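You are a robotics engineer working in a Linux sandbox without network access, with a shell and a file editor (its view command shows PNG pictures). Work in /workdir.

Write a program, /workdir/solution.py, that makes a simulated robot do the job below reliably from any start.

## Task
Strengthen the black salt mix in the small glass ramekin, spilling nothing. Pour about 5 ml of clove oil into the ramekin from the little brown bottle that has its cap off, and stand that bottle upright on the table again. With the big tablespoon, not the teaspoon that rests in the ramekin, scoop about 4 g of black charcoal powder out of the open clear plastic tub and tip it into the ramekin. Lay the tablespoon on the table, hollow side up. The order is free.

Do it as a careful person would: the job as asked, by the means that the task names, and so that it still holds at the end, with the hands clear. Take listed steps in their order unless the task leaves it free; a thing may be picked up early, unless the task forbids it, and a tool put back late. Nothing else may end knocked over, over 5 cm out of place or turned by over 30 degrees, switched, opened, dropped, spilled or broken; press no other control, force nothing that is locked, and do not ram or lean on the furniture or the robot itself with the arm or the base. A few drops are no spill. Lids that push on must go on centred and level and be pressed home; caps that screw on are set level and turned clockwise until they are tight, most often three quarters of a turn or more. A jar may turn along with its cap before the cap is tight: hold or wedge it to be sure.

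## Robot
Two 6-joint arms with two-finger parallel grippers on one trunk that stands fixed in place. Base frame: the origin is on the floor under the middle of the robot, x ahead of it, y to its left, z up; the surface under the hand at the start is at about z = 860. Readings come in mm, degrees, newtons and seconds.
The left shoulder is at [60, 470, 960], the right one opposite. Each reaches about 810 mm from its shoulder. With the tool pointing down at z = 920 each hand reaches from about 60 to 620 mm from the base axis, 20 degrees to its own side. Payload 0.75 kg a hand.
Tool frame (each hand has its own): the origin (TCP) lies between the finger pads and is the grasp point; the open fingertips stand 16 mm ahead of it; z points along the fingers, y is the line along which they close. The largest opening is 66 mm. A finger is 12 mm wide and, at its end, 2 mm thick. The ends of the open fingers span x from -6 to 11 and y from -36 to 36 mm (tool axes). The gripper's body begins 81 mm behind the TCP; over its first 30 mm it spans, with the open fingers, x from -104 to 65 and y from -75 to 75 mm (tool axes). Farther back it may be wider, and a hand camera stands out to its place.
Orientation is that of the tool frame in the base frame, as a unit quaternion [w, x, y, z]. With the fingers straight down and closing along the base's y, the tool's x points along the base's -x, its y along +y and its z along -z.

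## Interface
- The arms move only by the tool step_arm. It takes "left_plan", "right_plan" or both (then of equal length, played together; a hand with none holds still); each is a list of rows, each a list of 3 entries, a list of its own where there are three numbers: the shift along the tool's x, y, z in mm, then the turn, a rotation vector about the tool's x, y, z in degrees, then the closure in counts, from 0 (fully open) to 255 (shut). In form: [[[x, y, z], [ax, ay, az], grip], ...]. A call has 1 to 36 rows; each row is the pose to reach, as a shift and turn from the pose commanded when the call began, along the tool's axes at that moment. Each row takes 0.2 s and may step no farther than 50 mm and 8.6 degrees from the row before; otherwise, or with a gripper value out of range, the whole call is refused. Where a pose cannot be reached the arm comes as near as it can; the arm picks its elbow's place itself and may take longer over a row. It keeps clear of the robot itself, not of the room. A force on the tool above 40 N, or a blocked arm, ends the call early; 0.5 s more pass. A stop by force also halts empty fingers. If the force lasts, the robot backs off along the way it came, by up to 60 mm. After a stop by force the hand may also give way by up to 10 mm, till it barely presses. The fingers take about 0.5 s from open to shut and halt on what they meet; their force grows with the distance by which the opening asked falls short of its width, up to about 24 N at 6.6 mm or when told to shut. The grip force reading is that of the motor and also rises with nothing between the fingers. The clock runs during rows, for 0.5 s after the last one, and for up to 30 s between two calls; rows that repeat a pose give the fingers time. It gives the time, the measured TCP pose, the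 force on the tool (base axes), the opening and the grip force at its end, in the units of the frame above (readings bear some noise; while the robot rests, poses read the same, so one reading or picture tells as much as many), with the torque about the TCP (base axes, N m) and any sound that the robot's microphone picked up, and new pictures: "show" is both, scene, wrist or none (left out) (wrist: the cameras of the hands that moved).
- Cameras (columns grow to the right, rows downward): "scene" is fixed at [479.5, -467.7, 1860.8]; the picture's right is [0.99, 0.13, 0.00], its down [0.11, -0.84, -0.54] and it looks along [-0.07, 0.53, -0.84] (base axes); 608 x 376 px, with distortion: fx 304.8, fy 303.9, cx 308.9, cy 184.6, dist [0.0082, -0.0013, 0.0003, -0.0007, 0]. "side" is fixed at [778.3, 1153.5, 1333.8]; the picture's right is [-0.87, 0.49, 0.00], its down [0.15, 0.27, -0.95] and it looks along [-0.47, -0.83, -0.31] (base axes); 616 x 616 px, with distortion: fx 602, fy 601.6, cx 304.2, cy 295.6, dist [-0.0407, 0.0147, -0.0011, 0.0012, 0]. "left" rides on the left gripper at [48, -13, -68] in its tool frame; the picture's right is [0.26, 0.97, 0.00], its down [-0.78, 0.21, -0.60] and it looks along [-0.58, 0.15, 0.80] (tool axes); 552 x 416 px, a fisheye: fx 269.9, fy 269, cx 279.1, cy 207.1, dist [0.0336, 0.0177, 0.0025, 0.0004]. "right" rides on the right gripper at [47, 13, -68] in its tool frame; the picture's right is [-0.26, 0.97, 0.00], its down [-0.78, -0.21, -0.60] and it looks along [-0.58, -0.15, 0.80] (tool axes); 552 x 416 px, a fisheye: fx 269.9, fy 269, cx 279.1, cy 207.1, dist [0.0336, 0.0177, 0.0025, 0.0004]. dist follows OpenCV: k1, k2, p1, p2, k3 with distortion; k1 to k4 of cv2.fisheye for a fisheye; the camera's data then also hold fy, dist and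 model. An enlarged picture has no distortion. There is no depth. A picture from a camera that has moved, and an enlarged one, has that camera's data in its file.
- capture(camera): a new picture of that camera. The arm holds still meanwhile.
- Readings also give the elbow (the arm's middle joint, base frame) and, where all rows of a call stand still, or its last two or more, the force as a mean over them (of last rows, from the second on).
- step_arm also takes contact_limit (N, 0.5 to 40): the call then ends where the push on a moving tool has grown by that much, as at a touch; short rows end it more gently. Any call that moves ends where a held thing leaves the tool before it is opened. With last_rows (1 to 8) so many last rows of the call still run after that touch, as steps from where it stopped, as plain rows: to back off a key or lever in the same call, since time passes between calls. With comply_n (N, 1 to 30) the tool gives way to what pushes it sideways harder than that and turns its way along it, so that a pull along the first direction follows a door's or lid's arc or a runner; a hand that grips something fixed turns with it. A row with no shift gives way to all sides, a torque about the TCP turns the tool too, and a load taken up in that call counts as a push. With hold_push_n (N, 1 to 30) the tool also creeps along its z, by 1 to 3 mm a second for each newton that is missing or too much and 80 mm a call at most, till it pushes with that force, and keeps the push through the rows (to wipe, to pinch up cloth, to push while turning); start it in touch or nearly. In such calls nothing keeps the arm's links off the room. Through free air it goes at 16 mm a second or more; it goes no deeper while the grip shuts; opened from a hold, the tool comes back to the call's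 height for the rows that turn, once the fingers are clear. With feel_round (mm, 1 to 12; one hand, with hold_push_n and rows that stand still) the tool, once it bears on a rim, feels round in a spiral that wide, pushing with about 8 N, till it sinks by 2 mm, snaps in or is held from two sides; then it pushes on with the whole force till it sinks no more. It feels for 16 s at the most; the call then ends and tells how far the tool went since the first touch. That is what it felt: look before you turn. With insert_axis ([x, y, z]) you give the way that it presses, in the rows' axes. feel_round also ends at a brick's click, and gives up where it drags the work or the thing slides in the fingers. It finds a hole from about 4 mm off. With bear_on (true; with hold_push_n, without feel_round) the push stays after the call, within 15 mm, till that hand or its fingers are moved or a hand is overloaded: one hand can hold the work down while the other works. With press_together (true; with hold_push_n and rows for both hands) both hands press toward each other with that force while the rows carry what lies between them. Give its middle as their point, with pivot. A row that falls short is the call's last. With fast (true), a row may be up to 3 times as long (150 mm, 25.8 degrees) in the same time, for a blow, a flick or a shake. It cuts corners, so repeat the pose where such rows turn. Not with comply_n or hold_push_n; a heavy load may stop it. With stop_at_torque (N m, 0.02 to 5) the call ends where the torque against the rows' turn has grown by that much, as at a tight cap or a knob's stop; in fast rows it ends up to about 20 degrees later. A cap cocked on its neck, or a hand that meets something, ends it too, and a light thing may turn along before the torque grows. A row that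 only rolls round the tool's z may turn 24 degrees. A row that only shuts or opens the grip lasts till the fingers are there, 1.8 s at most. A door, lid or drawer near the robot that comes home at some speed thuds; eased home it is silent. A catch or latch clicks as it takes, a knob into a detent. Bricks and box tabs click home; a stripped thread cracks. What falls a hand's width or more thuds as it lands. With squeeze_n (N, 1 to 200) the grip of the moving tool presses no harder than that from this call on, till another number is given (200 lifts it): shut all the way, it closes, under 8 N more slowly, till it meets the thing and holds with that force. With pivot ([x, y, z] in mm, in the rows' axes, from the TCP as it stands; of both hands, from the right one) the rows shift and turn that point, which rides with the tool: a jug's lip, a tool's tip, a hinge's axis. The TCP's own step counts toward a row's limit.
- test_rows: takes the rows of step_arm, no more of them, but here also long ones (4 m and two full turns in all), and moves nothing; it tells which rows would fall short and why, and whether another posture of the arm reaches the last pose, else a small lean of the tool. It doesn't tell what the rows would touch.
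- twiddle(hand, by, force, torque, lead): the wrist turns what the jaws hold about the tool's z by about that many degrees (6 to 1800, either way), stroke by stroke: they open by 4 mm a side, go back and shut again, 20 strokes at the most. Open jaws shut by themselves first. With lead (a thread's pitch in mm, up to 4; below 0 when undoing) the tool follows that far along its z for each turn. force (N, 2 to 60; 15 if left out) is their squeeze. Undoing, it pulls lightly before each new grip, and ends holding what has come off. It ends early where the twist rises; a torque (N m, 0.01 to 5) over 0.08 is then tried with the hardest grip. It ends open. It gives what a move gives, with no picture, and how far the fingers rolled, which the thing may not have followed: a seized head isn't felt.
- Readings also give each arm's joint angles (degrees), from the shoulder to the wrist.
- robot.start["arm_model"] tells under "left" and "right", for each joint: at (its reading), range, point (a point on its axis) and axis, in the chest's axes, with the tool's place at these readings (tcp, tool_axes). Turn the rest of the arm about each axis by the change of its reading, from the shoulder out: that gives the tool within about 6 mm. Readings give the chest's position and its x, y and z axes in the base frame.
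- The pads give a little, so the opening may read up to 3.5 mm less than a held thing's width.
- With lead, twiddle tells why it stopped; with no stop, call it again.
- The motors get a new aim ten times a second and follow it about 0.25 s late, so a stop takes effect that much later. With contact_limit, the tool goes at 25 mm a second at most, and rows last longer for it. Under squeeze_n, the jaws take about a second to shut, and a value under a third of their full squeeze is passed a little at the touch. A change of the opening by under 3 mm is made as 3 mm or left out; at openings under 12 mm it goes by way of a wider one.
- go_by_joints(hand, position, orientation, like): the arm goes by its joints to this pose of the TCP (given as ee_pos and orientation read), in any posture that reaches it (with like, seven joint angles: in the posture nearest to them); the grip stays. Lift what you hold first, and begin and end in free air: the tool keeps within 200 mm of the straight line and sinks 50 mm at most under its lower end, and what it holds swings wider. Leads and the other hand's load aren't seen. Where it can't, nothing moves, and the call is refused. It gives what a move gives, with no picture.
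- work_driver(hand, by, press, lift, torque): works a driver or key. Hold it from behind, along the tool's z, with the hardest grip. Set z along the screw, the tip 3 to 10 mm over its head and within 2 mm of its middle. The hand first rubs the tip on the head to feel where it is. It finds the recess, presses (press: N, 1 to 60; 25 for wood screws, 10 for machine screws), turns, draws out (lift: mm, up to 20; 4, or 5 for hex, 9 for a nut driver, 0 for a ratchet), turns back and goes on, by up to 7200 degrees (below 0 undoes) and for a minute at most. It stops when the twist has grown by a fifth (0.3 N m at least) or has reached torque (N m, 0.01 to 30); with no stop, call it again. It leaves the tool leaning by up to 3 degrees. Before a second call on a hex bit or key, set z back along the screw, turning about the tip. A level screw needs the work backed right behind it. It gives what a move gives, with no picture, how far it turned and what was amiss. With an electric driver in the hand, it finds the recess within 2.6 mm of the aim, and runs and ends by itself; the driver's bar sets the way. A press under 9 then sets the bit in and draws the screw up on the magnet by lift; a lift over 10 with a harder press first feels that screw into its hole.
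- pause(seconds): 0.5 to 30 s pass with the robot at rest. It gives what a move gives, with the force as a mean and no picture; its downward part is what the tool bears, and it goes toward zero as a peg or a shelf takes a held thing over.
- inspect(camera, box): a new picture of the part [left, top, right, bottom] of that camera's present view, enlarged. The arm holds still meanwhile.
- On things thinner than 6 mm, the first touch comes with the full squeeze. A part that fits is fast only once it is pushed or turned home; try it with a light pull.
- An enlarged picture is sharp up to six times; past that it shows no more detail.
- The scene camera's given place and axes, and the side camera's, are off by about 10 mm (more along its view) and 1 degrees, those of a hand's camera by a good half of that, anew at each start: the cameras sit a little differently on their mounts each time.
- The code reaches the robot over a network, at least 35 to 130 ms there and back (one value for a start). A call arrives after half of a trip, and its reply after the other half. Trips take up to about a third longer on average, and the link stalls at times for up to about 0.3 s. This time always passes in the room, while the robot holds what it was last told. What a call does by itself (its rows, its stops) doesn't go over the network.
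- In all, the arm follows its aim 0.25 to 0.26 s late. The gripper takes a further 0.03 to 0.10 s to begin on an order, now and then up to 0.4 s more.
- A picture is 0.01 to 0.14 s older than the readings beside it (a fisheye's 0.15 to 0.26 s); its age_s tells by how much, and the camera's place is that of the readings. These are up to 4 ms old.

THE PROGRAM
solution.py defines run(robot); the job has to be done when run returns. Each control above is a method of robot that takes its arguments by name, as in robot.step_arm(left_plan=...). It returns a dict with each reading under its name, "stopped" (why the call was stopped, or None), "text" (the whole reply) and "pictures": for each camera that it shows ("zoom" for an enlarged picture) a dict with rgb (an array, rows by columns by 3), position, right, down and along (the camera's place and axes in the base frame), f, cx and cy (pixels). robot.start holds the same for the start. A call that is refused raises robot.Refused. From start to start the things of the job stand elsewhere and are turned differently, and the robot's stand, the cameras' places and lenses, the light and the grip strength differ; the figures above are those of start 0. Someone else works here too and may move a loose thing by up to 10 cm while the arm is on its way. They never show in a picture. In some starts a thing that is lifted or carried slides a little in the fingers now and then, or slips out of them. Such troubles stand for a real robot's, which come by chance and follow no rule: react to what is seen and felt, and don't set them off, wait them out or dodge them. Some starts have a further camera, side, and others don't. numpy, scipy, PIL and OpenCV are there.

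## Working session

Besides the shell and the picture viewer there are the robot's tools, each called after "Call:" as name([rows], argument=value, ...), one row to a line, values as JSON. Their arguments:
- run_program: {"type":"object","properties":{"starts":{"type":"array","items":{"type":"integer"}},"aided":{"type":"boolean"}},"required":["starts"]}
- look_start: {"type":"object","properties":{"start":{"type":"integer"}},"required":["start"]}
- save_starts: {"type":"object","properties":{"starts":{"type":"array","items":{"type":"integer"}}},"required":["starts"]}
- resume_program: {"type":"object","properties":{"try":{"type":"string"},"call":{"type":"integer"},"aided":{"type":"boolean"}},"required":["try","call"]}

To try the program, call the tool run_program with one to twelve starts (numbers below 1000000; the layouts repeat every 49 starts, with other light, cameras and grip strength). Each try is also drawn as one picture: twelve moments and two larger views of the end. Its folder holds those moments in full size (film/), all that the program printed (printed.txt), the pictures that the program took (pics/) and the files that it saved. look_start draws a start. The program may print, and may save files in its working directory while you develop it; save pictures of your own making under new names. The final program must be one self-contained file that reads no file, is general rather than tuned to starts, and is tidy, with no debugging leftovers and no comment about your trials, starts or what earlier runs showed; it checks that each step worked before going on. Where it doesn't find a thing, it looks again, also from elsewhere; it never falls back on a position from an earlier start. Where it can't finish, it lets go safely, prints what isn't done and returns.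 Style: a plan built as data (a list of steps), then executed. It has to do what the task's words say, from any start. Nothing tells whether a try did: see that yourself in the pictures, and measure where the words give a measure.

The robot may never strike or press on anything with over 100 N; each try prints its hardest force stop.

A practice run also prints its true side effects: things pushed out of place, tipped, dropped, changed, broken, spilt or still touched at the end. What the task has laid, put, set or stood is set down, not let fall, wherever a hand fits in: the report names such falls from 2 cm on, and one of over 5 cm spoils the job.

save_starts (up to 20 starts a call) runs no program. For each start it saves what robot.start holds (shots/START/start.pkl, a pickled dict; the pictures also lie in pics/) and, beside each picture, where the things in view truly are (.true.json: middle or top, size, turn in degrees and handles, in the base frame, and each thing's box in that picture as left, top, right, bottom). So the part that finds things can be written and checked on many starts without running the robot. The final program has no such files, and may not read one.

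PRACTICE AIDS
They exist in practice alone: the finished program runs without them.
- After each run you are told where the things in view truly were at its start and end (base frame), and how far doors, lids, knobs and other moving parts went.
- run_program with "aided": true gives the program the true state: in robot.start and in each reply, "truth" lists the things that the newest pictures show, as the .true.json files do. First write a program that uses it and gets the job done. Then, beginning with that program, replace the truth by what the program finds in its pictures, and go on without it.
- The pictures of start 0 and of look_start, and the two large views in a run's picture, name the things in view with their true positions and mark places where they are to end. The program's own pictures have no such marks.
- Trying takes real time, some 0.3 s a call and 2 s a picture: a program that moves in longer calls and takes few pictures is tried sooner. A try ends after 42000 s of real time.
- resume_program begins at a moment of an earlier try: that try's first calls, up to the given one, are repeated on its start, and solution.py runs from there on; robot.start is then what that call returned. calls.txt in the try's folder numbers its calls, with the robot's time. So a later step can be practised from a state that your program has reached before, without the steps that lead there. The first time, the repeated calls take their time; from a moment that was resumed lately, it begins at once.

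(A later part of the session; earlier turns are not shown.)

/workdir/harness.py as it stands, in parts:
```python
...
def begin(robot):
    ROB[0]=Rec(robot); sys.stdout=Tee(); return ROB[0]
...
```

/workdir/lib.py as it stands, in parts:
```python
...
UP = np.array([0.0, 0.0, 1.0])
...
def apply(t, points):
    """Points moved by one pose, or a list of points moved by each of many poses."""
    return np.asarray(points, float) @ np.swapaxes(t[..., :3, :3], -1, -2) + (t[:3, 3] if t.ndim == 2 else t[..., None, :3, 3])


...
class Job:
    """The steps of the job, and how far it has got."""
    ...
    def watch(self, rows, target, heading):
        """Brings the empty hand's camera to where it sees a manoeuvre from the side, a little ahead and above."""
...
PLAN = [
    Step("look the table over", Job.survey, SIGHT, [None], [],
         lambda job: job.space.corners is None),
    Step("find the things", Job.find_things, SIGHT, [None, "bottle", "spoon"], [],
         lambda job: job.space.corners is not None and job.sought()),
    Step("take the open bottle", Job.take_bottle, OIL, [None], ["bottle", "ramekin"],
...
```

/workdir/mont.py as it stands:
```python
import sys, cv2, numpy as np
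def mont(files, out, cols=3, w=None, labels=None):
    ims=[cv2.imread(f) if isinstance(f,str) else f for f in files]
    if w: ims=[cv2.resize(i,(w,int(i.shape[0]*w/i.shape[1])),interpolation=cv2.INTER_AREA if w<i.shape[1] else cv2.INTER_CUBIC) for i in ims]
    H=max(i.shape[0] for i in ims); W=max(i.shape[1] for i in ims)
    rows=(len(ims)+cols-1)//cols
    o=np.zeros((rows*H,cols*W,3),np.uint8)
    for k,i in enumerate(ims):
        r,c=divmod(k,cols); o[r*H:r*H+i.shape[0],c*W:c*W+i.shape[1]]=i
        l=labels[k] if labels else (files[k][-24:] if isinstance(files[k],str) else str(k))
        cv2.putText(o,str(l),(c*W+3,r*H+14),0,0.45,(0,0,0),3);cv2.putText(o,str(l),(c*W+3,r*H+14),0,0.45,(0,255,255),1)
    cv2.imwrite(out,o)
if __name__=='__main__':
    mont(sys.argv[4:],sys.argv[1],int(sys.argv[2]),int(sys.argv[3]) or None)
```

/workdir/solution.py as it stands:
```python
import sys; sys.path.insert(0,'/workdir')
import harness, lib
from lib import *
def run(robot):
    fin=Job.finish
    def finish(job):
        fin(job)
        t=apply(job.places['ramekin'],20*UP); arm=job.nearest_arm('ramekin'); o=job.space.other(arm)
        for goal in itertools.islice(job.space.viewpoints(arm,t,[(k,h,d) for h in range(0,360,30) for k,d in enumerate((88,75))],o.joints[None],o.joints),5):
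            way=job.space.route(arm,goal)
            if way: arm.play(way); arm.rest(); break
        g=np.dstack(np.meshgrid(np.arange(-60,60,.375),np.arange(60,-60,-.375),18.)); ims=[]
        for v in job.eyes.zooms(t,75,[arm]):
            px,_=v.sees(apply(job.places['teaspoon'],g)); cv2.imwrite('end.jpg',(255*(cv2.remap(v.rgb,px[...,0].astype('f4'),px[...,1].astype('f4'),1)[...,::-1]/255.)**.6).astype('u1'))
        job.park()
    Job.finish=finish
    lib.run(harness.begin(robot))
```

View /workdir/v/b.jpg

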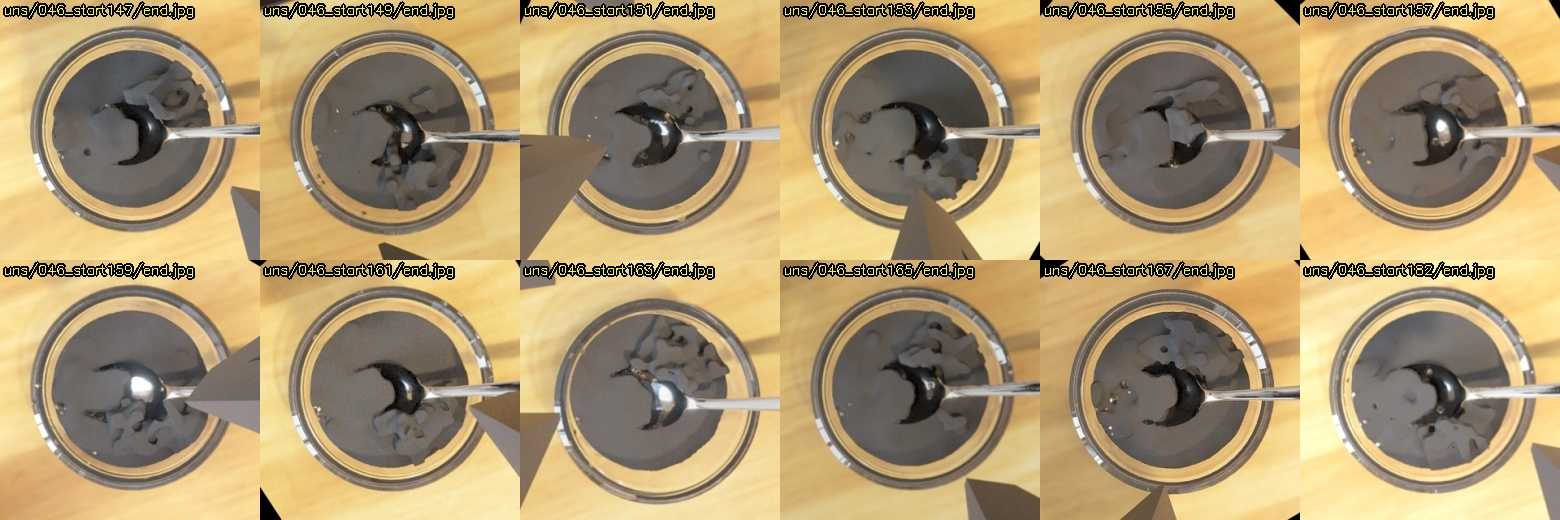

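```bash
cd /workdir; cat woil.py
```

```text
import sys; sys.path.insert(0,'/workdir')
import harness, lib, pickle
from lib import *
class Stop(BaseException): pass
def run(robot):
    def dump(job):
        if not job.poured: return Job.stand_bottle(job)
        arm=job.arm; F=job.homes['bottle']
        t=apply(job.places['ramekin'],20*UP)
        for k,v in enumerate(job.eyes.zooms(t,60)): cv2.imwrite('after%d.jpg'%k,v.rgb[...,::-1])
        how=job.approach(arm,None,lambda:[(how[3]/30,how,[pouring(F,*how,t)@job.grip for t in (0,40,70,95,116)]) for how in itertools.product(range(0,360,10),(0,),(-55,-28,0,28,55),(20,50,80))],lean=40)
        arm.move(*[pouring(F,*how,t)@job.grip for t in (0,40,70,95,114)],step=15,degrees=3); arm.rest(); job.robot.pause(seconds=8)
        print('   tilt',tilt_of(job.held_pose()))
        raise Stop
    for i,s in enumerate(PLAN):
        if s.action is Job.stand_bottle: PLAN[i]=s._replace(action=dump)
    try: lib.run(harness.begin(robot))
    except Stop: pass
```

```bash
cd /workdir; cat wcal.py
```

```text
import sys; sys.path.insert(0,'/workdir')
import harness, lib, pickle
from lib import *
class Stop(BaseException): pass
def run(robot):
    init=Job.__init__
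    def ini(job,robot): init(job,robot); job.poured=True
    Job.__init__=ini
    K=[0]
    def record(job,g):
        arm=job.arm; o=job.space.other(arm); S=job.held_pose(); bowl=apply(S,SPOON_BOWL); H=heading_of(S[:3,0]); out=[]
        def snap(tag,cams):
            s=job.held_pose()
            for v in job.eyes.zooms(apply(s,SPOON_BOWL),55,cams): out.append((tag,s,harness.pack(v)))
        snap('std',[job.eyes.scene,o,arm])
        for tag,p,r in (('r+',15,25),('r-',15,-25),('back',25,0)):
            A=spin(2,H)@spin(1,p)@spin(0,r); T=pose(A,bowl-A@SPOON_BOWL)@job.grip
            if arm.room(arm.follow(T,arm.joints))>0:
                try: arm.move(T,step=6,degrees=3.5); arm.rest()
                except Trouble as e: print(e)
                if r: snap(tag,[job.eyes.scene,o])
        for tag,hs,dips in (('front',(180,160,200,140,220),(45,55,35)),('top',range(0,360,30),(85,75)),('L',(90,75,105,60,120),(15,25,35)),('R',(270,285,255,300,240),(15,25,35))):
            ang=[(i/6*(tag!='top')+k/4,H+h,d) for i,h in enumerate(hs) for k,d in enumerate(dips)]
            for goal in itertools.islice(job.space.viewpoints(o,bowl,ang,arm.joints[None],arm.joints),4):
                way=job.space.route(o,goal)
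                if way:
                    try: o.play(way); o.rest(); snap(tag,[o])
                    except Trouble as e: print(e)
                    break
        job.watched=None; K[0]+=1
        pickle.dump((g,out),open('m%d.pkl'%K[0],'wb')); print('   record',K[0],g,[t+v['side'][0] for t,_,v in out])
    sc=Job.scoop
    def scoop(job):
        sc(job)
        g=job.spoonful
        if g>2.3: record(job,g)
        if K[0]>=2 and 3.4<g<5.6 or K[0]>=4 and g>3.3: raise Stop
        if g>3.3: job.spoonful=9
    for i,s in enumerate(PLAN):
        if s.action is sc: PLAN[i]=s._replace(action=scoop)
    try: lib.run(harness.begin(robot))
    except Stop: pass
```

```bash
cd /workdir; cat > woil4.py <<'E'
import sys; sys.path.insert(0,'/workdir')
import harness, lib
from lib import *
class Stop(BaseException): pass
def run(robot):
    real=lib.pouring
    def pour(job):
        F=job.homes['bottle']
        lib.pouring=lambda t,*a: real(F,*a)
        job.watch=lambda *a: Job.watch(job,a[0],apply(F,45*UP),a[2])
        Job.pour(job)
        raise Stop
    for i,s in enumerate(PLAN):
        if s.action is Job.pour: PLAN[i]=s._replace(action=pour)
    try: lib.run(harness.begin(robot))
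    except Stop: pass
E
cp woil4.py solution.py
```

```text
(no output)
```

Call:
run_program(starts=[196,197,198,199,200,201,202,203,204,205,206,207])

```text
start 196: the program ran to its end; ended at 173 s after 141 calls; force stops 0; side effects: spilled 5 ml or g; oil clove is still touched; something was spilt; picture: runs/047_start196/film.png
truly, at the start (base frame, mm): clove oil bottle middle [541.0, 445.0, 890.0], turned -84.0 degrees; glass ramekin middle [500.0, 171.0, 879.0], turned -90.0 degrees; oak table top [712.0, -236.0, 860.0], turned -89.0 degrees; tablespoon middle [579.0, -240.0, 869.0], turned -91.0 degrees; charcoal tub middle [413.0, 19.0, 902.0], turned 37.0 degrees; teaspoon middle [512.0, 207.0, 897.0], turned -106.0 degrees
truly, at the end (base frame, mm): clove oil bottle middle [530.0, 420.0, 992.0], turned -78.0 degrees; glass ramekin middle [500.0, 171.0, 879.0], turned -90.0 degrees; oak table top [712.0, -236.0, 860.0], turned -89.0 degrees; tablespoon middle [579.0, -240.0, 869.0], turned -91.0 degrees; charcoal tub middle [413.0, 19.0, 902.0], turned 37.0 degrees; teaspoon middle [512.0, 207.0, 897.0], turned -106.0 degrees; olive oil bottle middle [805.0, 584.0, 998.0], turned 30.0 degrees; olive oil cap middle [805.0, 584.0, 1129.0], turned 30.0 degrees; cedar oil cap middle [875.0, 568.0, 914.0], turned -40.0 degrees; cedar oil bottle middle [875.0, 568.0, 890.0], turned -40.0 degrees; clove oil cap middle [900.0, 450.0, 869.0], turned -90.0 degrees; sage oil cap middle [905.0, 558.0, 914.0], turned -80.0 degrees; sage oil bottle middle [905.0, 558.0, 890.0], turned -80.0 degrees
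truly, parts that move: cauldron handle turns from 0 (shut) to 207 (open) degrees: -0 at the start, -0 to -0 on the way, -0 at the end

start 197: the program ran to its end; ended at 163 s after 121 calls; force stops 0; side effects: spilled 5 ml or g; oil clove is still touched; something was spilt; picture: runs/047_start197/film.png
truly, at the start (base frame, mm): clove oil bottle middle [357.0, 316.0, 890.0], turned -107.0 degrees; glass ramekin middle [284.0, 50.0, 879.0], turned -90.0 degrees; oak table top [662.0, -236.0, 860.0], turned -89.0 degrees; tablespoon middle [390.0, -342.0, 869.0], turned -82.0 degrees; charcoal tub middle [251.0, -63.0, 902.0], turned 100.0 degrees; teaspoon middle [296.0, 86.0, 897.0], turned -106.0 degrees
truly, at the end (base frame, mm): clove oil bottle middle [373.0, 337.0, 993.0], turned -121.0 degrees; glass ramekin middle [284.0, 50.0, 879.0], turned -90.0 degrees; tablespoon middle [390.0, -342.0, 869.0], turned -82.0 degrees; charcoal tub middle [251.0, -63.0, 902.0], turned 100.0 degrees; teaspoon middle [296.0, 86.0, 897.0], turned -106.0 degrees; grinder head middle [749.0, 54.0, 976.0], turned to 0.0 degrees (shut 0.0, open 360.0); pepper grinder middle [749.0, 54.0, 910.0], turned -102.0 degrees
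truly, parts that move: cauldron handle turns from 0 (shut) to 207 (open) degrees: -0 at the start, -0 to -0 on the way, -0 at the end; grinder head turns from 0 (shut) to 360 (open) degrees: 0 at the start, 0 to 0 on the way, 0 at the end

start 198: the program ran to its end; ended at 500 s after 455 calls; force stops 0; side effects: oil clove tipped; spilled 9 ml or g; oil clove is still touched; oil clove was dropped, not set down; something was spilt; picture: runs/047_start198/film.png
truly, at the start (base frame, mm): clove oil bottle middle [228.0, 107.0, 890.0], turned -34.0 degrees; glass ramekin middle [283.0, 0.0, 879.0], turned -90.0 degrees; oak table top [662.0, -286.0, 860.0], turned -89.0 degrees; tablespoon middle [309.0, -287.0, 869.0], turned 170.0 degrees; charcoal tub middle [376.0, -127.0, 902.0], turned -124.0 degrees; teaspoon middle [295.0, 36.0, 897.0], turned -106.0 degrees
truly, at the end (base frame, mm): clove oil bottle middle [177.0, 114.0, 857.0], turned -150.0 degrees; glass ramekin middle [283.0, 0.0, 879.0], turned -90.0 degrees; oak table top [662.0, -286.0, 860.0], turned -89.0 degrees; tablespoon middle [318.0, -280.0, 869.0], turned 122.0 degrees; charcoal tub middle [376.0, -130.0, 902.0], turned -124.0 degrees
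truly, parts that move: cauldron handle turns from 0 (shut) to 207 (open) degrees: -0 at the start, -0 to -0 on the way, -0 at the end; grinder head turns from 0 (shut) to 360 (open) degrees: 0 at the start, 0 to 0 on the way, 0 at the end
Could not take the open bottle: the left arm stopped: stopped in row 9 (left hand): the held thing left the tool; the commanded pose is now the measured one
Could not take the open bottle: the left arm has no free way there
Could not take the open bottle: the left arm has no free way there
Could not take the open bottle: the left arm has no free way there
Could not take the open bottle: the left arm has no free way there
Could not take the open bottle: the left arm has no free way there
Could not scoop the charcoal: the spoon has come up empty
Not done: pouring the clove oil; standing the bottle on the table

start 199: the program ran to its end; ended at 162 s after 119 calls; force stops 0; side effects: spilled 5 ml or g; oil clove is still touched; something was spilt; picture: runs/047_start199/film.png
truly, at the start (base frame, mm): clove oil bottle middle [430.0, 266.0, 890.0], turned 28.0 degrees; glass ramekin middle [339.0, 50.0, 879.0], turned -90.0 degrees; oak table top [662.0, -236.0, 860.0], turned -89.0 degrees; tablespoon middle [253.0, -359.0, 869.0], turned 105.0 degrees; charcoal tub middle [408.0, -199.0, 902.0], turned -146.0 degrees; teaspoon middle [351.0, 86.0, 897.0], turned -106.0 degrees
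truly, at the end (base frame, mm): clove oil bottle middle [436.0, 292.0, 992.0], turned 51.0 degrees; glass ramekin middle [339.0, 50.0, 879.0], turned -90.0 degrees; tablespoon middle [253.0, -359.0, 869.0], turned 105.0 degrees; charcoal tub middle [408.0, -199.0, 902.0], turned -146.0 degrees; teaspoon middle [351.0, 86.0, 897.0], turned -106.0 degrees; olive oil bottle middle [755.0, 584.0, 998.0], turned 30.0 degrees; grinder head middle [805.0, 54.0, 976.0], turned to 0.0 degrees (shut 0.0, open 360.0); pepper grinder middle [805.0, 54.0, 910.0], turned -102.0 degrees
truly, parts that move: cauldron handle turns from 0 (shut) to 207 (open) degrees: -0 at the start, -0 to -0 on the way, -0 at the end; grinder head turns from 0 (shut) to 360 (open) degrees: 0 at the start, 0 to 0 on the way, 0 at the end

start 200: the program ran to its end; ended at 164 s after 115 calls; force stops 0; side effects: spilled 5 ml or g; oil clove is still touched; something was spilt; picture: runs/047_start200/film.png
truly, at the start (base frame, mm): clove oil bottle middle [460.0, 289.0, 890.0], turned -14.0 degrees; glass ramekin middle [500.0, 2.0, 879.0], turned -90.0 degrees; oak table top [712.0, -436.0, 860.0], turned -89.0 degrees; tablespoon middle [408.0, -308.0, 869.0], turned -128.0 degrees; charcoal tub middle [355.0, -122.0, 902.0], turned 60.0 degrees; teaspoon middle [512.0, 38.0, 897.0], turned -106.0 degrees
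truly, at the end (base frame, mm): clove oil bottle middle [464.0, 317.0, 992.0], turned -5.0 degrees; glass ramekin middle [500.0, 2.0, 879.0], turned -90.0 degrees; oak table top [712.0, -436.0, 860.0], turned -89.0 degrees; tablespoon middle [408.0, -308.0, 869.0], turned -128.0 degrees; charcoal tub middle [355.0, -122.0, 902.0], turned 60.0 degrees; teaspoon middle [512.0, 38.0, 897.0], turned -106.0 degrees; olive oil bottle middle [805.0, 384.0, 998.0], turned 30.0 degrees; olive oil cap middle [805.0, 384.0, 1129.0], turned 30.0 degrees; cedar oil cap middle [875.0, 368.0, 914.0], turned -40.0 degrees; cedar oil bottle middle [875.0, 368.0, 890.0], turned -40.0 degrees; sage oil cap middle [905.0, 358.0, 914.0], turned -80.0 degrees
truly, parts that move: cauldron handle turns from 0 (shut) to 207 (open) degrees: -0 at the start, -0 to -0 on the way, -0 at the end

start 201: the program ran to its end; ended at 163 s after 126 calls; force stops 0; side effects: spilled 5 ml or g; oil clove is still touched; something was spilt; picture: runs/047_start201/film.png
truly, at the start (base frame, mm): clove oil bottle middle [451.0, 366.0, 890.0], turned 22.0 degrees; glass ramekin middle [450.0, 226.0, 879.0], turned -90.0 degrees; oak table top [662.0, -236.0, 860.0], turned -89.0 degrees; tablespoon middle [538.0, -172.0, 869.0], turned 99.0 degrees; charcoal tub middle [330.0, 127.0, 902.0], turned -108.0 degrees; teaspoon middle [462.0, 262.0, 897.0], turned -106.0 degrees
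truly, at the end (base frame, mm): clove oil bottle middle [456.0, 391.0, 993.0], turned 11.0 degrees; glass ramekin middle [450.0, 226.0, 879.0], turned -90.0 degrees; oak table top [662.0, -236.0, 860.0], turned -89.0 degrees; tablespoon middle [538.0, -172.0, 869.0], turned 99.0 degrees; charcoal tub middle [330.0, 127.0, 902.0], turned -108.0 degrees; teaspoon middle [462.0, 262.0, 897.0], turned -106.0 degrees; olive oil bottle middle [755.0, 584.0, 998.0], turned 30.0 degrees; olive oil cap middle [755.0, 584.0, 1129.0], turned 30.0 degrees; clove oil cap middle [850.0, 450.0, 869.0], turned -90.0 degrees; cedar oil cap middle [825.0, 568.0, 914.0], turned -40.0 degrees; cedar oil bottle middle [825.0, 568.0, 890.0], turned -40.0 degrees; sage oil cap middle [855.0, 558.0, 914.0], turned -80.0 degrees; sage oil bottle middle [855.0, 558.0, 890.0], turned -80.0 degrees
truly, parts that move: cauldron handle turns from 0 (shut) to 207 (open) degrees: -0 at the start, -0 to -0 on the way, -0 at the end; grinder head turns from 0 (shut) to 360 (open) degrees: 0 at the start, 0 to 0 on the way, 0 at the end

start 202: the program ran to its end; ended at 160 s after 119 calls; force stops 0; side effects: spilled 5 ml or g; oil clove is still touched; something was spilt; picture: runs/047_start202/film.png
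truly, at the start (base frame, mm): clove oil bottle middle [326.0, 324.0, 890.0], turned 22.0 degrees; glass ramekin middle [386.0, 50.0, 879.0], turned -90.0 degrees; oak table top [662.0, -236.0, 860.0], turned -89.0 degrees; tablespoon middle [485.0, -223.0, 869.0], turned 160.0 degrees; charcoal tub middle [294.0, -123.0, 902.0], turned 144.0 degrees; teaspoon middle [398.0, 86.0, 897.0], turned -106.0 degrees
truly, at the end (base frame, mm): clove oil bottle middle [345.0, 345.0, 993.0], turned 21.0 degrees; glass ramekin middle [386.0, 50.0, 879.0], turned -90.0 degrees; oak table top [662.0, -236.0, 860.0], turned -89.0 degrees; tablespoon middle [485.0, -223.0, 869.0], turned 160.0 degrees; charcoal tub middle [294.0, -123.0, 902.0], turned 144.0 degrees; teaspoon middle [398.0, 86.0, 897.0], turned -106.0 degrees
truly, parts that move: cauldron handle turns from 0 (shut) to 207 (open) degrees: -0 at the start, -0 to -0 on the way, -0 at the end; grinder head turns from 0 (shut) to 360 (open) degrees: 0 at the start, 0 to 0 on the way, 0 at the end

start 203: the program ran to its end; ended at 155 s after 116 calls; force stops 0; side effects: spilled 5 ml or g; oil clove is still touched; something was spilt; picture: runs/047_start203/film.png
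truly, at the start (base frame, mm): clove oil bottle middle [562.0, 279.0, 890.0], turned 18.0 degrees; glass ramekin middle [497.0, 50.0, 879.0], turned -90.0 degrees; oak table top [762.0, -236.0, 860.0], turned -89.0 degrees; tablespoon middle [498.0, -379.0, 869.0], turned -152.0 degrees; charcoal tub middle [597.0, -149.0, 902.0], turned -27.0 degrees; teaspoon middle [509.0, 86.0, 897.0], turned -106.0 degrees
truly, at the end (base frame, mm): clove oil bottle middle [552.0, 304.0, 991.0], turned 37.0 degrees; glass ramekin middle [497.0, 50.0, 879.0], turned -90.0 degrees; oak table top [762.0, -236.0, 860.0], turned -89.0 degrees; tablespoon middle [498.0, -379.0, 869.0], turned -152.0 degrees; charcoal tub middle [597.0, -149.0, 902.0], turned -27.0 degrees; teaspoon middle [509.0, 86.0, 897.0], turned -106.0 degrees; olive oil bottle middle [855.0, 584.0, 998.0], turned 30.0 degrees; olive oil cap middle [855.0, 584.0, 1129.0], turned 30.0 degrees
truly, parts that move: cauldron handle turns from 0 (shut) to 207 (open) degrees: -0 at the start, -0 to -0 on the way, -0 at the end

start 204: the program ran to its end; ended at 165 s after 119 calls; force stops 0; side effects: spilled 7 ml or g; oil clove is still touched; something was spilt; picture: runs/047_start204/film.png
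truly, at the start (base frame, mm): clove oil bottle middle [576.0, 297.0, 890.0], turned -154.0 degrees; glass ramekin middle [500.0, 54.0, 879.0], turned -90.0 degrees; oak table top [712.0, -186.0, 860.0], turned -89.0 degrees; tablespoon middle [521.0, -372.0, 869.0], turned -60.0 degrees; charcoal tub middle [399.0, -159.0, 902.0], turned -87.0 degrees; teaspoon middle [512.0, 90.0, 897.0], turned -106.0 degrees
truly, at the end (base frame, mm): clove oil bottle middle [566.0, 324.0, 993.0], turned -146.0 degrees; glass ramekin middle [500.0, 54.0, 879.0], turned -90.0 degrees; oak table top [712.0, -186.0, 860.0], turned -89.0 degrees; tablespoon middle [521.0, -372.0, 869.0], turned -60.0 degrees; charcoal tub middle [399.0, -159.0, 902.0], turned -87.0 degrees; teaspoon middle [512.0, 90.0, 897.0], turned -106.0 degrees; olive oil bottle middle [806.0, 633.0, 998.0], turned 30.0 degrees; clove oil cap middle [900.0, 500.0, 869.0], turned -90.0 degrees; olive oil cap middle [806.0, 633.0, 1129.0], turned 30.0 degrees; cedar oil cap middle [875.0, 618.0, 914.0], turned -40.0 degrees; cedar oil bottle middle [875.0, 618.0, 890.0], turned -40.0 degrees; sage oil cap middle [905.0, 608.0, 914.0], turned -80.0 degrees
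truly, parts that move: cauldron handle turns from 0 (shut) to 207 (open) degrees: -0 at the start, -0 to -0 on the way, -0 at the end

start 205: the program ran to its end; ended at 176 s after 127 calls; force stops 0; side effects: spilled 6 ml or g; oil clove is still touched; something was spilt; picture: runs/047_start205/film.png
truly, at the start (base frame, mm): clove oil bottle middle [439.0, 319.0, 890.0], turned 1.0 degrees; glass ramekin middle [358.0, 50.0, 879.0], turned -90.0 degrees; oak table top [712.0, -236.0, 860.0], turned -89.0 degrees; tablespoon middle [474.0, -206.0, 869.0], turned -85.0 degrees; charcoal tub middle [354.0, -141.0, 902.0], turned -40.0 degrees; teaspoon middle [370.0, 86.0, 897.0], turned -106.0 degrees
truly, at the end (base frame, mm): clove oil bottle middle [441.0, 343.0, 994.0], turned 31.0 degrees; glass ramekin middle [358.0, 50.0, 879.0], turned -90.0 degrees; oak table top [712.0, -236.0, 860.0], turned -89.0 degrees; tablespoon middle [474.0, -206.0, 869.0], turned -85.0 degrees; charcoal tub middle [354.0, -141.0, 902.0], turned -40.0 degrees; teaspoon middle [370.0, 86.0, 897.0], turned -106.0 degrees; olive oil bottle middle [806.0, 583.0, 998.0], turned 30.0 degrees
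truly, parts that move: cauldron handle turns from 0 (shut) to 207 (open) degrees: -0 at the start, -0 to -0 on the way, -0 at the end; grinder head turns from 0 (shut) to 360 (open) degrees: 0 at the start, 0 to 0 on the way, 0 at the end

start 206: the program ran to its end; ended at 166 s after 121 calls; force stops 0; side effects: spilled 5 ml or g; oil clove is still touched; something was spilt; picture: runs/047_start206/film.png
truly, at the start (base frame, mm): clove oil bottle middle [483.0, 369.0, 890.0], turned -9.0 degrees; glass ramekin middle [500.0, 130.0, 879.0], turned -90.0 degrees; oak table top [712.0, -236.0, 860.0], turned -89.0 degrees; tablespoon middle [457.0, -235.0, 869.0], turned -155.0 degrees; charcoal tub middle [493.0, -53.0, 902.0], turned 179.0 degrees; teaspoon middle [512.0, 166.0, 897.0], turned -106.0 degrees
truly, at the end (base frame, mm): clove oil bottle middle [485.0, 394.0, 991.0], turned -17.0 degrees; glass ramekin middle [500.0, 130.0, 879.0], turned -90.0 degrees; oak table top [712.0, -236.0, 860.0], turned -89.0 degrees; tablespoon middle [457.0, -235.0, 869.0], turned -155.0 degrees; charcoal tub middle [493.0, -53.0, 902.0], turned 179.0 degrees; teaspoon middle [512.0, 166.0, 897.0], turned -106.0 degrees; olive oil bottle middle [806.0, 583.0, 998.0], turned 30.0 degrees; olive oil cap middle [806.0, 583.0, 1129.0], turned 30.0 degrees; cedar oil cap middle [875.0, 568.0, 914.0], turned -40.0 degrees; clove oil cap middle [900.0, 450.0, 869.0], turned -90.0 degrees; cedar oil bottle middle [875.0, 568.0, 890.0], turned -40.0 degrees
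truly, parts that move: cauldron handle turns from 0 (shut) to 207 (open) degrees: -0 at the start, -0 to -0 on the way, -0 at the end

start 207: the program ran to its end; ended at 168 s after 115 calls; force stops 0; side effects: spilled 5 ml or g; oil clove is still touched; something was spilt; picture: runs/047_start207/film.png
truly, at the start (base frame, mm): clove oil bottle middle [652.0, 440.0, 890.0], turned 9.0 degrees; glass ramekin middle [550.0, 274.0, 879.0], turned -90.0 degrees; oak table top [762.0, -186.0, 860.0], turned -89.0 degrees; tablespoon middle [508.0, -163.0, 869.0], turned -8.0 degrees; charcoal tub middle [542.0, 3.0, 902.0], turned -23.0 degrees; teaspoon middle [562.0, 310.0, 897.0], turned -106.0 degrees
truly, at the end (base frame, mm): clove oil bottle middle [636.0, 431.0, 992.0], turned 99.0 degrees; glass ramekin middle [550.0, 274.0, 879.0], turned -90.0 degrees; tablespoon middle [508.0, -163.0, 869.0], turned -8.0 degrees; charcoal tub middle [542.0, 3.0, 902.0], turned -23.0 degrees; teaspoon middle [562.0, 310.0, 897.0], turned -106.0 degrees; olive oil bottle middle [855.0, 634.0, 998.0], turned 30.0 degrees; olive oil cap middle [855.0, 634.0, 1129.0], turned 30.0 degrees; clove oil cap middle [950.0, 500.0, 869.0], turned -90.0 degrees; cedar oil cap middle [925.0, 618.0, 914.0], turned -40.0 degrees; cedar oil bottle middle [925.0, 618.0, 890.0], turned -40.0 degrees; sage oil cap middle [955.0, 608.0, 914.0], turned -80.0 degrees; sage oil bottle middle [955.0, 608.0, 890.0], turned -80.0 degrees; grinder head middle [1015.0, 279.0, 976.0], turned to 0.0 degrees (shut 0.0, open 360.0); pepper grinder middle [1015.0, 279.0, 910.0], turned -102.0 degrees
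truly, parts that move: cauldron handle turns from 0 (shut) to 207 (open) degrees: -0 at the start, -0 to -0 on the way, -0 at the end; grinder head turns from 0 (shut) to 360 (open) degrees: 0 at the start, 0 to 0 on the way, 0 at the end
```

```bash
cd /workdir; for s in 204 205 203; do echo == $s; sed -n '/STEP take the open/,$p' runs/047_start$s/out.txt | grep -v "tub s\|spoon s\|ramekin s" | cut -c1-130; done; echo; sed -n '/STEP take the open/,$p' runs/047_start198/out.txt | head -30 | cut -c1-150
```

```text
== 204
STEP take the open bottle call 71 t 91.7
   open left 56 {} 56.0 0.0 [ 270.2  474.6 1139.9]
= manoeuvre (300, 40) call 72
   fit 7 call 78 bottle sl 0.61 at [577.  297.6 860. ] d [0.  0.3 0. ] [0. 0. 0.]
= missing [] call 79
   ease left [ 0.   0.5 -1.5] F [ 0.2  0.5 -2.5]
   fit 9 call 83 bottle sl 0.58 at [577.  297.6 860. ] d [-0. -0.  0.] [0. 0. 0.]
   ease left [-1.2 -4.3 -0. ] F [ 0.4 -0.9 -2.3]
   open left 0 {'squeeze_n': 200} 24.4 20.2 [577.2 298.3 880.3]
   open left 0 {} 24.4 20.3 [577.3 298.2 880.4]
   fit 10 call 95 bottle sl 0.52 at [577.5 298.  960.4] d [0. 0. 0.] [0. 0. 0.]
   fit 11 call 95 bottle sl 0.53 at [577.1 297.  962.1] d [ 0.7 -0.9  1.7] [ 0. -0.  0.]
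   fit 12 call 95 bottle sl 0.47 at [574.  302.  956.3] d [-5.2 -1.   4.8] [ 0. -0.  0.]
   fit 13 call 95 bottle sl 0.21 at [577.5 299.  944.3] d [-0.8  0.6  1.8] [ 0. -0.  0.]
STEP pour the clove oil call 95 t 129.8
= manoeuvre (290, 1, 28, 9) call 95
= missing [] call 101
   fit 17 call 103 bottle sl 0.46 at [569.3 322.1 962.5] d [0. 0. 0.] [0. 0. 0.]
   fit 18 call 103 bottle sl 0.47 at [568.6 321.7 963.7] d [-0.2 -0.8  1.2] [-0.  0.  0.]
   fit 19 call 103 bottle sl 0.47 at [568.6 321.7 963.7] d [-0.2 -0.8 10.2] [-0.  0.  0.]
   fit 20 call 103 bottle sl 0.22 at [567.  323.7 945.6] d [-2.7 -0.3  1. ] [-0.  0.  0.]
   fit 21 call 106 bottle l 0.49 at [553.9 367.  917. ] d [0. 0. 0.] [0. 0. 0.]
   fit 22 call 106 bottle l 0.54 at [557.5 366.2 912.6] d [ 5.7  0.6 -0.6] [-0. -0. -0.]
   fit 23 call 106 bottle l 0.31 at [552.9 375.4 911.1] d [ 1.7  1.3 -1.1] [-0. -0. -0.]
   fit 24 call 106 bottle l 0.30 at [550.  380.9 908.2] d [0.8 0.8 1.2] [-0. -0. -0.]
   fit 26 call 113 bottle l 0.55 at [550.9 370.3 923.5] d [0. 0. 0.] [0. 0. 0.]
   fit 27 call 113 bottle l 0.58 at [552.7 369.4 922.8] d [1.1 0.9 1.5] [-0. -0.  0.]
   fit 28 call 113 bottle l 0.29 at [545.5 383.1 927. ] d [-2.7  0.5 -5. ] [-0. -0.  0.]
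   fit 29 call 113 bottle l 0.35 at [543.4 387.5 928.5] d [-3.9  0.7 -1. ] [-0. -0.  0.]
== 205
STEP take the open bottle call 70 t 91.3
   open left 56 {} 56.0 0.0 [ 264.5  475.9 1144.3]
= manoeuvre (261, 40) call 71
   fit 7 call 77 bottle sl 0.62 at [436.2 322.8 860. ] d [-0.1  0.4  0. ] [0. 0. 0.]
= missing [] call 78
   ease left [ 0.8 -0.4 -2.1] F [-3.6  0.3 -2.2]
   fit 9 call 82 bottle sl 0.62 at [436.2 322.5 860. ] d [-0.  -0.3  0. ] [0. 0. 0.]
   ease left [-0.6  1.1 -0.1] F [-1.9 -1.8 -1. ]
   open left 0 {'squeeze_n': 200} 23.5 33.3 [436.4 323.2 880.3]
   open left 0 {} 23.5 33.3 [436.3 323.2 880.3]
   fit 10 call 98 bottle sl 0.49 at [434.7 322.5 959.8] d [0. 0. 0.] [0. 0. 0.]
   fit 11 call 98 bottle sl 0.50 at [434.9 322.8 960.5] d [-0.3  0.1  0.6] [ 0.  0. -0.]
   fit 12 call 98 bottle sl 0.50 at [435.  322.9 960.4] d [-0.4  0.2  9.6] [ 0.  0. -0.]
   fit 13 call 98 bottle sl 0.21 at [434.  322.8 942.8] d [-0.  -0.7  0.9] [ 0.  0. -0.]
STEP pour the clove oil call 98 t 132.7
= manoeuvre (290, 1, 0, 9) call 98
= missing [] call 106
   fit 17 call 109 bottle srl 0.50 at [437.3 346.8 960.3] d [0. 0. 0.] [0. 0. 0.]
   fit 18 call 109 bottle srl 0.50 at [437.2 347.3 961.2] d [-0.5  0.   0.9] [ 0. -0.  0.]
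   fit 19 call 109 bottle srl 0.26 at [437.2 347.4 951.4] d [-0.5  0.1  0.1] [ 0. -0.  0.]
   fit 20 call 109 bottle srl 0.24 at [436.4 346.6 943.7] d [-0.  -0.9  1.4] [ 0. -0.  0.]
   fit 21 call 114 bottle srl 0.67 at [420.9 391.4 916.2] d [0. 0. 0.] [0. 0. 0.]
   fit 22 call 114 bottle srl 0.68 at [421.1 390.5 917.1] d [-0.3 -0.1  1.3] [-0. -0. -0.]
   fit 23 call 114 bottle srl 0.50 at [418.3 394.8 914.6] d [-0.7 -1.3  4.8] [-0. -0. -0.]
   fit 24 call 114 bottle srl 0.37 at [415.  406.2 907.5] d [-0.5 -0.6 -0. ] [-0. -0. -0.]
   fit 26 call 121 bottle l 0.55 at [418.8 393.4 923. ] d [0. 0. 0.] [0. 0. 0.]
   fit 27 call 121 bottle l 0.56 at [420.  392.2 922.4] d [0.5 0.6 1.6] [ 0.  0. -0.]
   fit 28 call 121 bottle l 0.30 at [413.2 407.3 921.4] d [ 2.6 -0.5 -5.9] [ 0.  0. -0.]
   fit 29 call 121 bottle l 0.32 at [412.4 410.6 920.6] d [ 3.7 -0.2 -0.2] [ 0.  0. -0.]
== 203
STEP take the open bottle call 70 t 87.4
   open left 56 {} 56.1 0.1 [ 268.5  472.6 1141.5]
= manoeuvre (294, 40) call 71
   fit 7 call 77 bottle sl 0.63 at [561.7 282.6 860. ] d [1.1 0.2 0. ] [0. 0. 0.]
= missing [] call 78
   ease left [-2.  -2.3 -2.1] F [ 2.1 -0.5 -1.2]
   fit 9 call 82 bottle sl 0.62 at [561.7 282.6 860. ] d [-0.  0.  0.] [0. 0. 0.]
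   ease left [-1.9 -0.9  0.2] F [-2.4  0.4 -1.1]
   open left 0 {'squeeze_n': 200} 23.9 21.9 [561.8 282.3 879.9]
   open left 0 {} 23.9 22.0 [561.7 282.3 879.9]
   fit 10 call 92 bottle sl 0.48 at [559.9 282.3 958.9] d [0. 0. 0.] [0. 0. 0.]
   fit 11 call 92 bottle sl 0.49 at [560.  282.3 960.4] d [0.  0.  1.5] [0. 0. 0.]
   fit 12 call 92 bottle sl 0.40 at [557.3 281.8 956.1] d [-0.7 -2.5  6.1] [0. 0. 0.]
   fit 13 call 92 bottle sl 0.25 at [559.6 281.9 941.8] d [ 0.3 -0.2  0.9] [0. 0. 0.]
STEP pour the clove oil call 92 t 121.9
= manoeuvre (290, 1, 28, 9) call 92
= missing [] call 98
   fit 17 call 100 bottle sl 0.50 at [556.2 307.8 962.2] d [0. 0. 0.] [0. 0. 0.]
   fit 18 call 100 bottle sl 0.51 at [555.6 307.7 964. ] d [-0.4 -0.5  1.8] [ 0. -0. -0.]
   fit 19 call 100 bottle sl 0.40 at [550.7 307.2 957.5] d [-3.7 -4.2  4.3] [ 0. -0. -0.]
   fit 20 call 100 bottle sl 0.24 at [557.4 307.5 945.6] d [1.1 0.6 1.4] [ 0. -0. -0.]
   fit 21 call 103 bottle l 0.58 at [540.5 350.6 917.1] d [0. 0. 0.] [0. 0. 0.]
   fit 22 call 103 bottle l 0.56 at [544.2 350.  913.6] d [ 5.   1.1 -0.2] [ 0.  0. -0.]
   fit 23 call 103 bottle l 0.56 at [544.3 350.1 913.4] d [5.1 1.1 8.7] [ 0.  0. -0.]
   fit 24 call 103 bottle l 0.28 at [533.2 363.7 906.8] d [-0.  -2.8  0.1] [ 0.  0. -0.]
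   fit 26 call 110 bottle l 0.62 at [538.7 356.1 923.6] d [0. 0. 0.] [0. 0. 0.]
   fit 27 call 110 bottle l 0.67 at [538.5 353.3 923.6] d [-0.7 -0.9  2.5] [ 0. -0.  0.]
   fit 28 call 110 bottle l 0.27 at [532.9 367.4 925.5] d [-1.8 -1.  -3.7] [ 0. -0.  0.]
   fit 29 call 110 bottle l 0.28 at [536.1 372.4 921.8] d [3.8 1.2 1.8] [ 0. -0.  0.]

STEP take the open bottle call 73 t 87.6
   open left 56 {} 56.0 0.1 [ 276.8  464.1 1141.3]
= manoeuvre (249, 40) call 74
   fit 9 call 77 tub s 0.77 at [ 377.1 -130.2  860. ] d [ 0.1 -0.2  0. ] [0. 0. 0.]
   fit 10 call 78 ramekin s 0.66 at [285.2  -2.2 860. ] d [ 0. -0.  0.] [0. 0. 0.]
   fit 11 call 80 bottle sl 0.52 at [231.1 105.  860. ] d [-0.2  0.2  0. ] [0. 0. 0.]
   fit 12 call 81 spoon s 0.63 at [ 306.8 -289.   860. ] d [0.2 0.1 0. ] [0.  0.  0.1]
= missing [] call 81
   ease left [3.3 1.5 0. ] F [-4.5 -0.4 -3. ]
   fit 13 call 85 bottle sl 0.48 at [230.9 105.2 860. ] d [-0.2  0.2  0. ] [0. 0. 0.]
   ease left [ 3.2 -0.9  0.7] F [ 1.1 -2.2 -0.6]
   open left 0 {'squeeze_n': 200} 23.6 33.0 [231.5 105.7 879.7]
   open left 0 {} 23.6 33.0 [231.6 105.6 879.8]
Could not take the open bottle: the left arm stopped: stopped in row 9 (left hand): the held thing left the tool; the commanded pose is now the measur
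STEP get clear call 93 t 124.1
   open right 66.0 {'squeeze_n': 200} 66.0 0.0 [ 267.5 -472.  1142.9]
   open left 30 {'squeeze_n': 200} 30.0 0.1 [232.1 105.7 974.4]
   fit 14 call 98 tub s 0.76 at [ 376.9 -130.2  860. ] d [-0.2 -0.   0. ] [0. 0. 0.]
   fit 15 call 99 ramekin s 0.66 at [285.2  -2.2 860. ] d [ 0. -0.  0.] [0. 0. 0.]
   fit 16 call 100 spoon s 0.62 at [ 306.8 -289.   860. ] d [-0.  0.  0.] [ 0.  0. -0.]
= missing [] call 100
STEP find the things call 100 t 133.0
> search [['bottle']] call 100
   cand bottle [(283, -39, 0.21), (676, -459, 0.17), (313, 12, 0.17), (772, 552, 0.15), (898, 570, 0.14), (385, -699, 0.13)]
   fit 17 call 106 bottle r 0.25 at [ 691.2 -450.8  860. ] d [15.2  8.2  0. ] [0. 0. 0.]
   fit 18 call 107 bottle l 0.25 at [771.6 552.8 860. ] d [-0.4  0.8  0. ] [0. 0. 0.]
   fit 19 call 108 bottle r 0.08 at [ 388.6 -705.8  860. ] d [ 3.6 -6.8  0. ] [0. 0. 0.]
   fit 20 call 109 bottle l 0.23 at [750.9 507.1 860. ] d [11.9 -5.9  0. ] [0. 0. 0.]
   fit 21 call 110 bottle r 0.15 at [ 811.2 -343.5  860. ] d [ 0.2 -1.5  0. ] [0. 0. 0.]
   cand bottle [(853, -216, 0.26), (841, -159, 0.22), (748, -171, 0.19), (268, -273, 0.18), (712, -219, 0.18), (733, -420, 0.17)]
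```

```bash
cd /workdir; python mont.py v/a.jpg 3 520 runs/047_start204/f009* runs/047_start204/f010* runs/047_start204/f017* runs/047_start204/f021* runs/047_start204/f022* runs/047_start204/f027*; sed -n '/STEP find the things call 100/,$p' runs/047_start198/out.txt | grep -v "fit.* 0\.[0-3][0-9] at" | head -24 | cut -c1-150
```

```text
STEP find the things call 100 t 133.0
> search [['bottle']] call 100
   cand bottle [(283, -39, 0.21), (676, -459, 0.17), (313, 12, 0.17), (772, 552, 0.15), (898, 570, 0.14), (385, -699, 0.13)]
   cand bottle [(853, -216, 0.26), (841, -159, 0.22), (748, -171, 0.19), (268, -273, 0.18), (712, -219, 0.18), (733, -420, 0.17)]
   cand bottle [(883, 501, 0.29), (850, 495, 0.22), (751, -168, 0.21), (844, -159, 0.2), (841, -186, 0.18), (709, -219, 0.18)]
   fit 27 call 134 bottle l 0.45 at [862.8 501.4 860. ] d [12.8  6.4  0. ] [0. 0. 0.]
STEP take the open bottle call 138 t 146.7
   open left 56 {} 56.0 0.2 [ 297.6  399.3 1149.8]
! manoeuvre the left arm has no free way there
Could not take the open bottle: the left arm has no free way there
STEP get clear call 141 t 151.4
   open right 66.0 {'squeeze_n': 200} 66.0 0.1 [ 268.5 -469.7 1142. ]
   open left 56.0 {'squeeze_n': 200} 56.0 0.0 [ 297.6  399.5 1150.1]
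   fit 32 call 146 tub s 0.77 at [ 377.1 -130.2  860. ] d [0.2 0.  0. ] [0. 0. 0.]
   fit 33 call 147 ramekin s 0.67 at [285.2  -2.3 860. ] d [ 0. -0.  0.] [0. 0. 0.]
   fit 34 call 148 spoon s 0.63 at [ 306.8 -289.   860. ] d [-0.  0.  0.] [ 0.  0. -0.]
= missing [] call 148
STEP take the open bottle call 148 t 155.7
   open left 56 {} 56.0 0.1 [ 268.9  470.2 1139.8]
! manoeuvre the left arm has no free way there
Could not take the open bottle: the left arm has no free way there
STEP get clear call 149 t 157.2
   open right 66.0 {'squeeze_n': 200} 66.0 0.1 [ 268.8 -469.7 1143. ]
   open left 56.0 {'squeeze_n': 200} 56.0 0.0 [ 268.8  470.2 1139.7]
```

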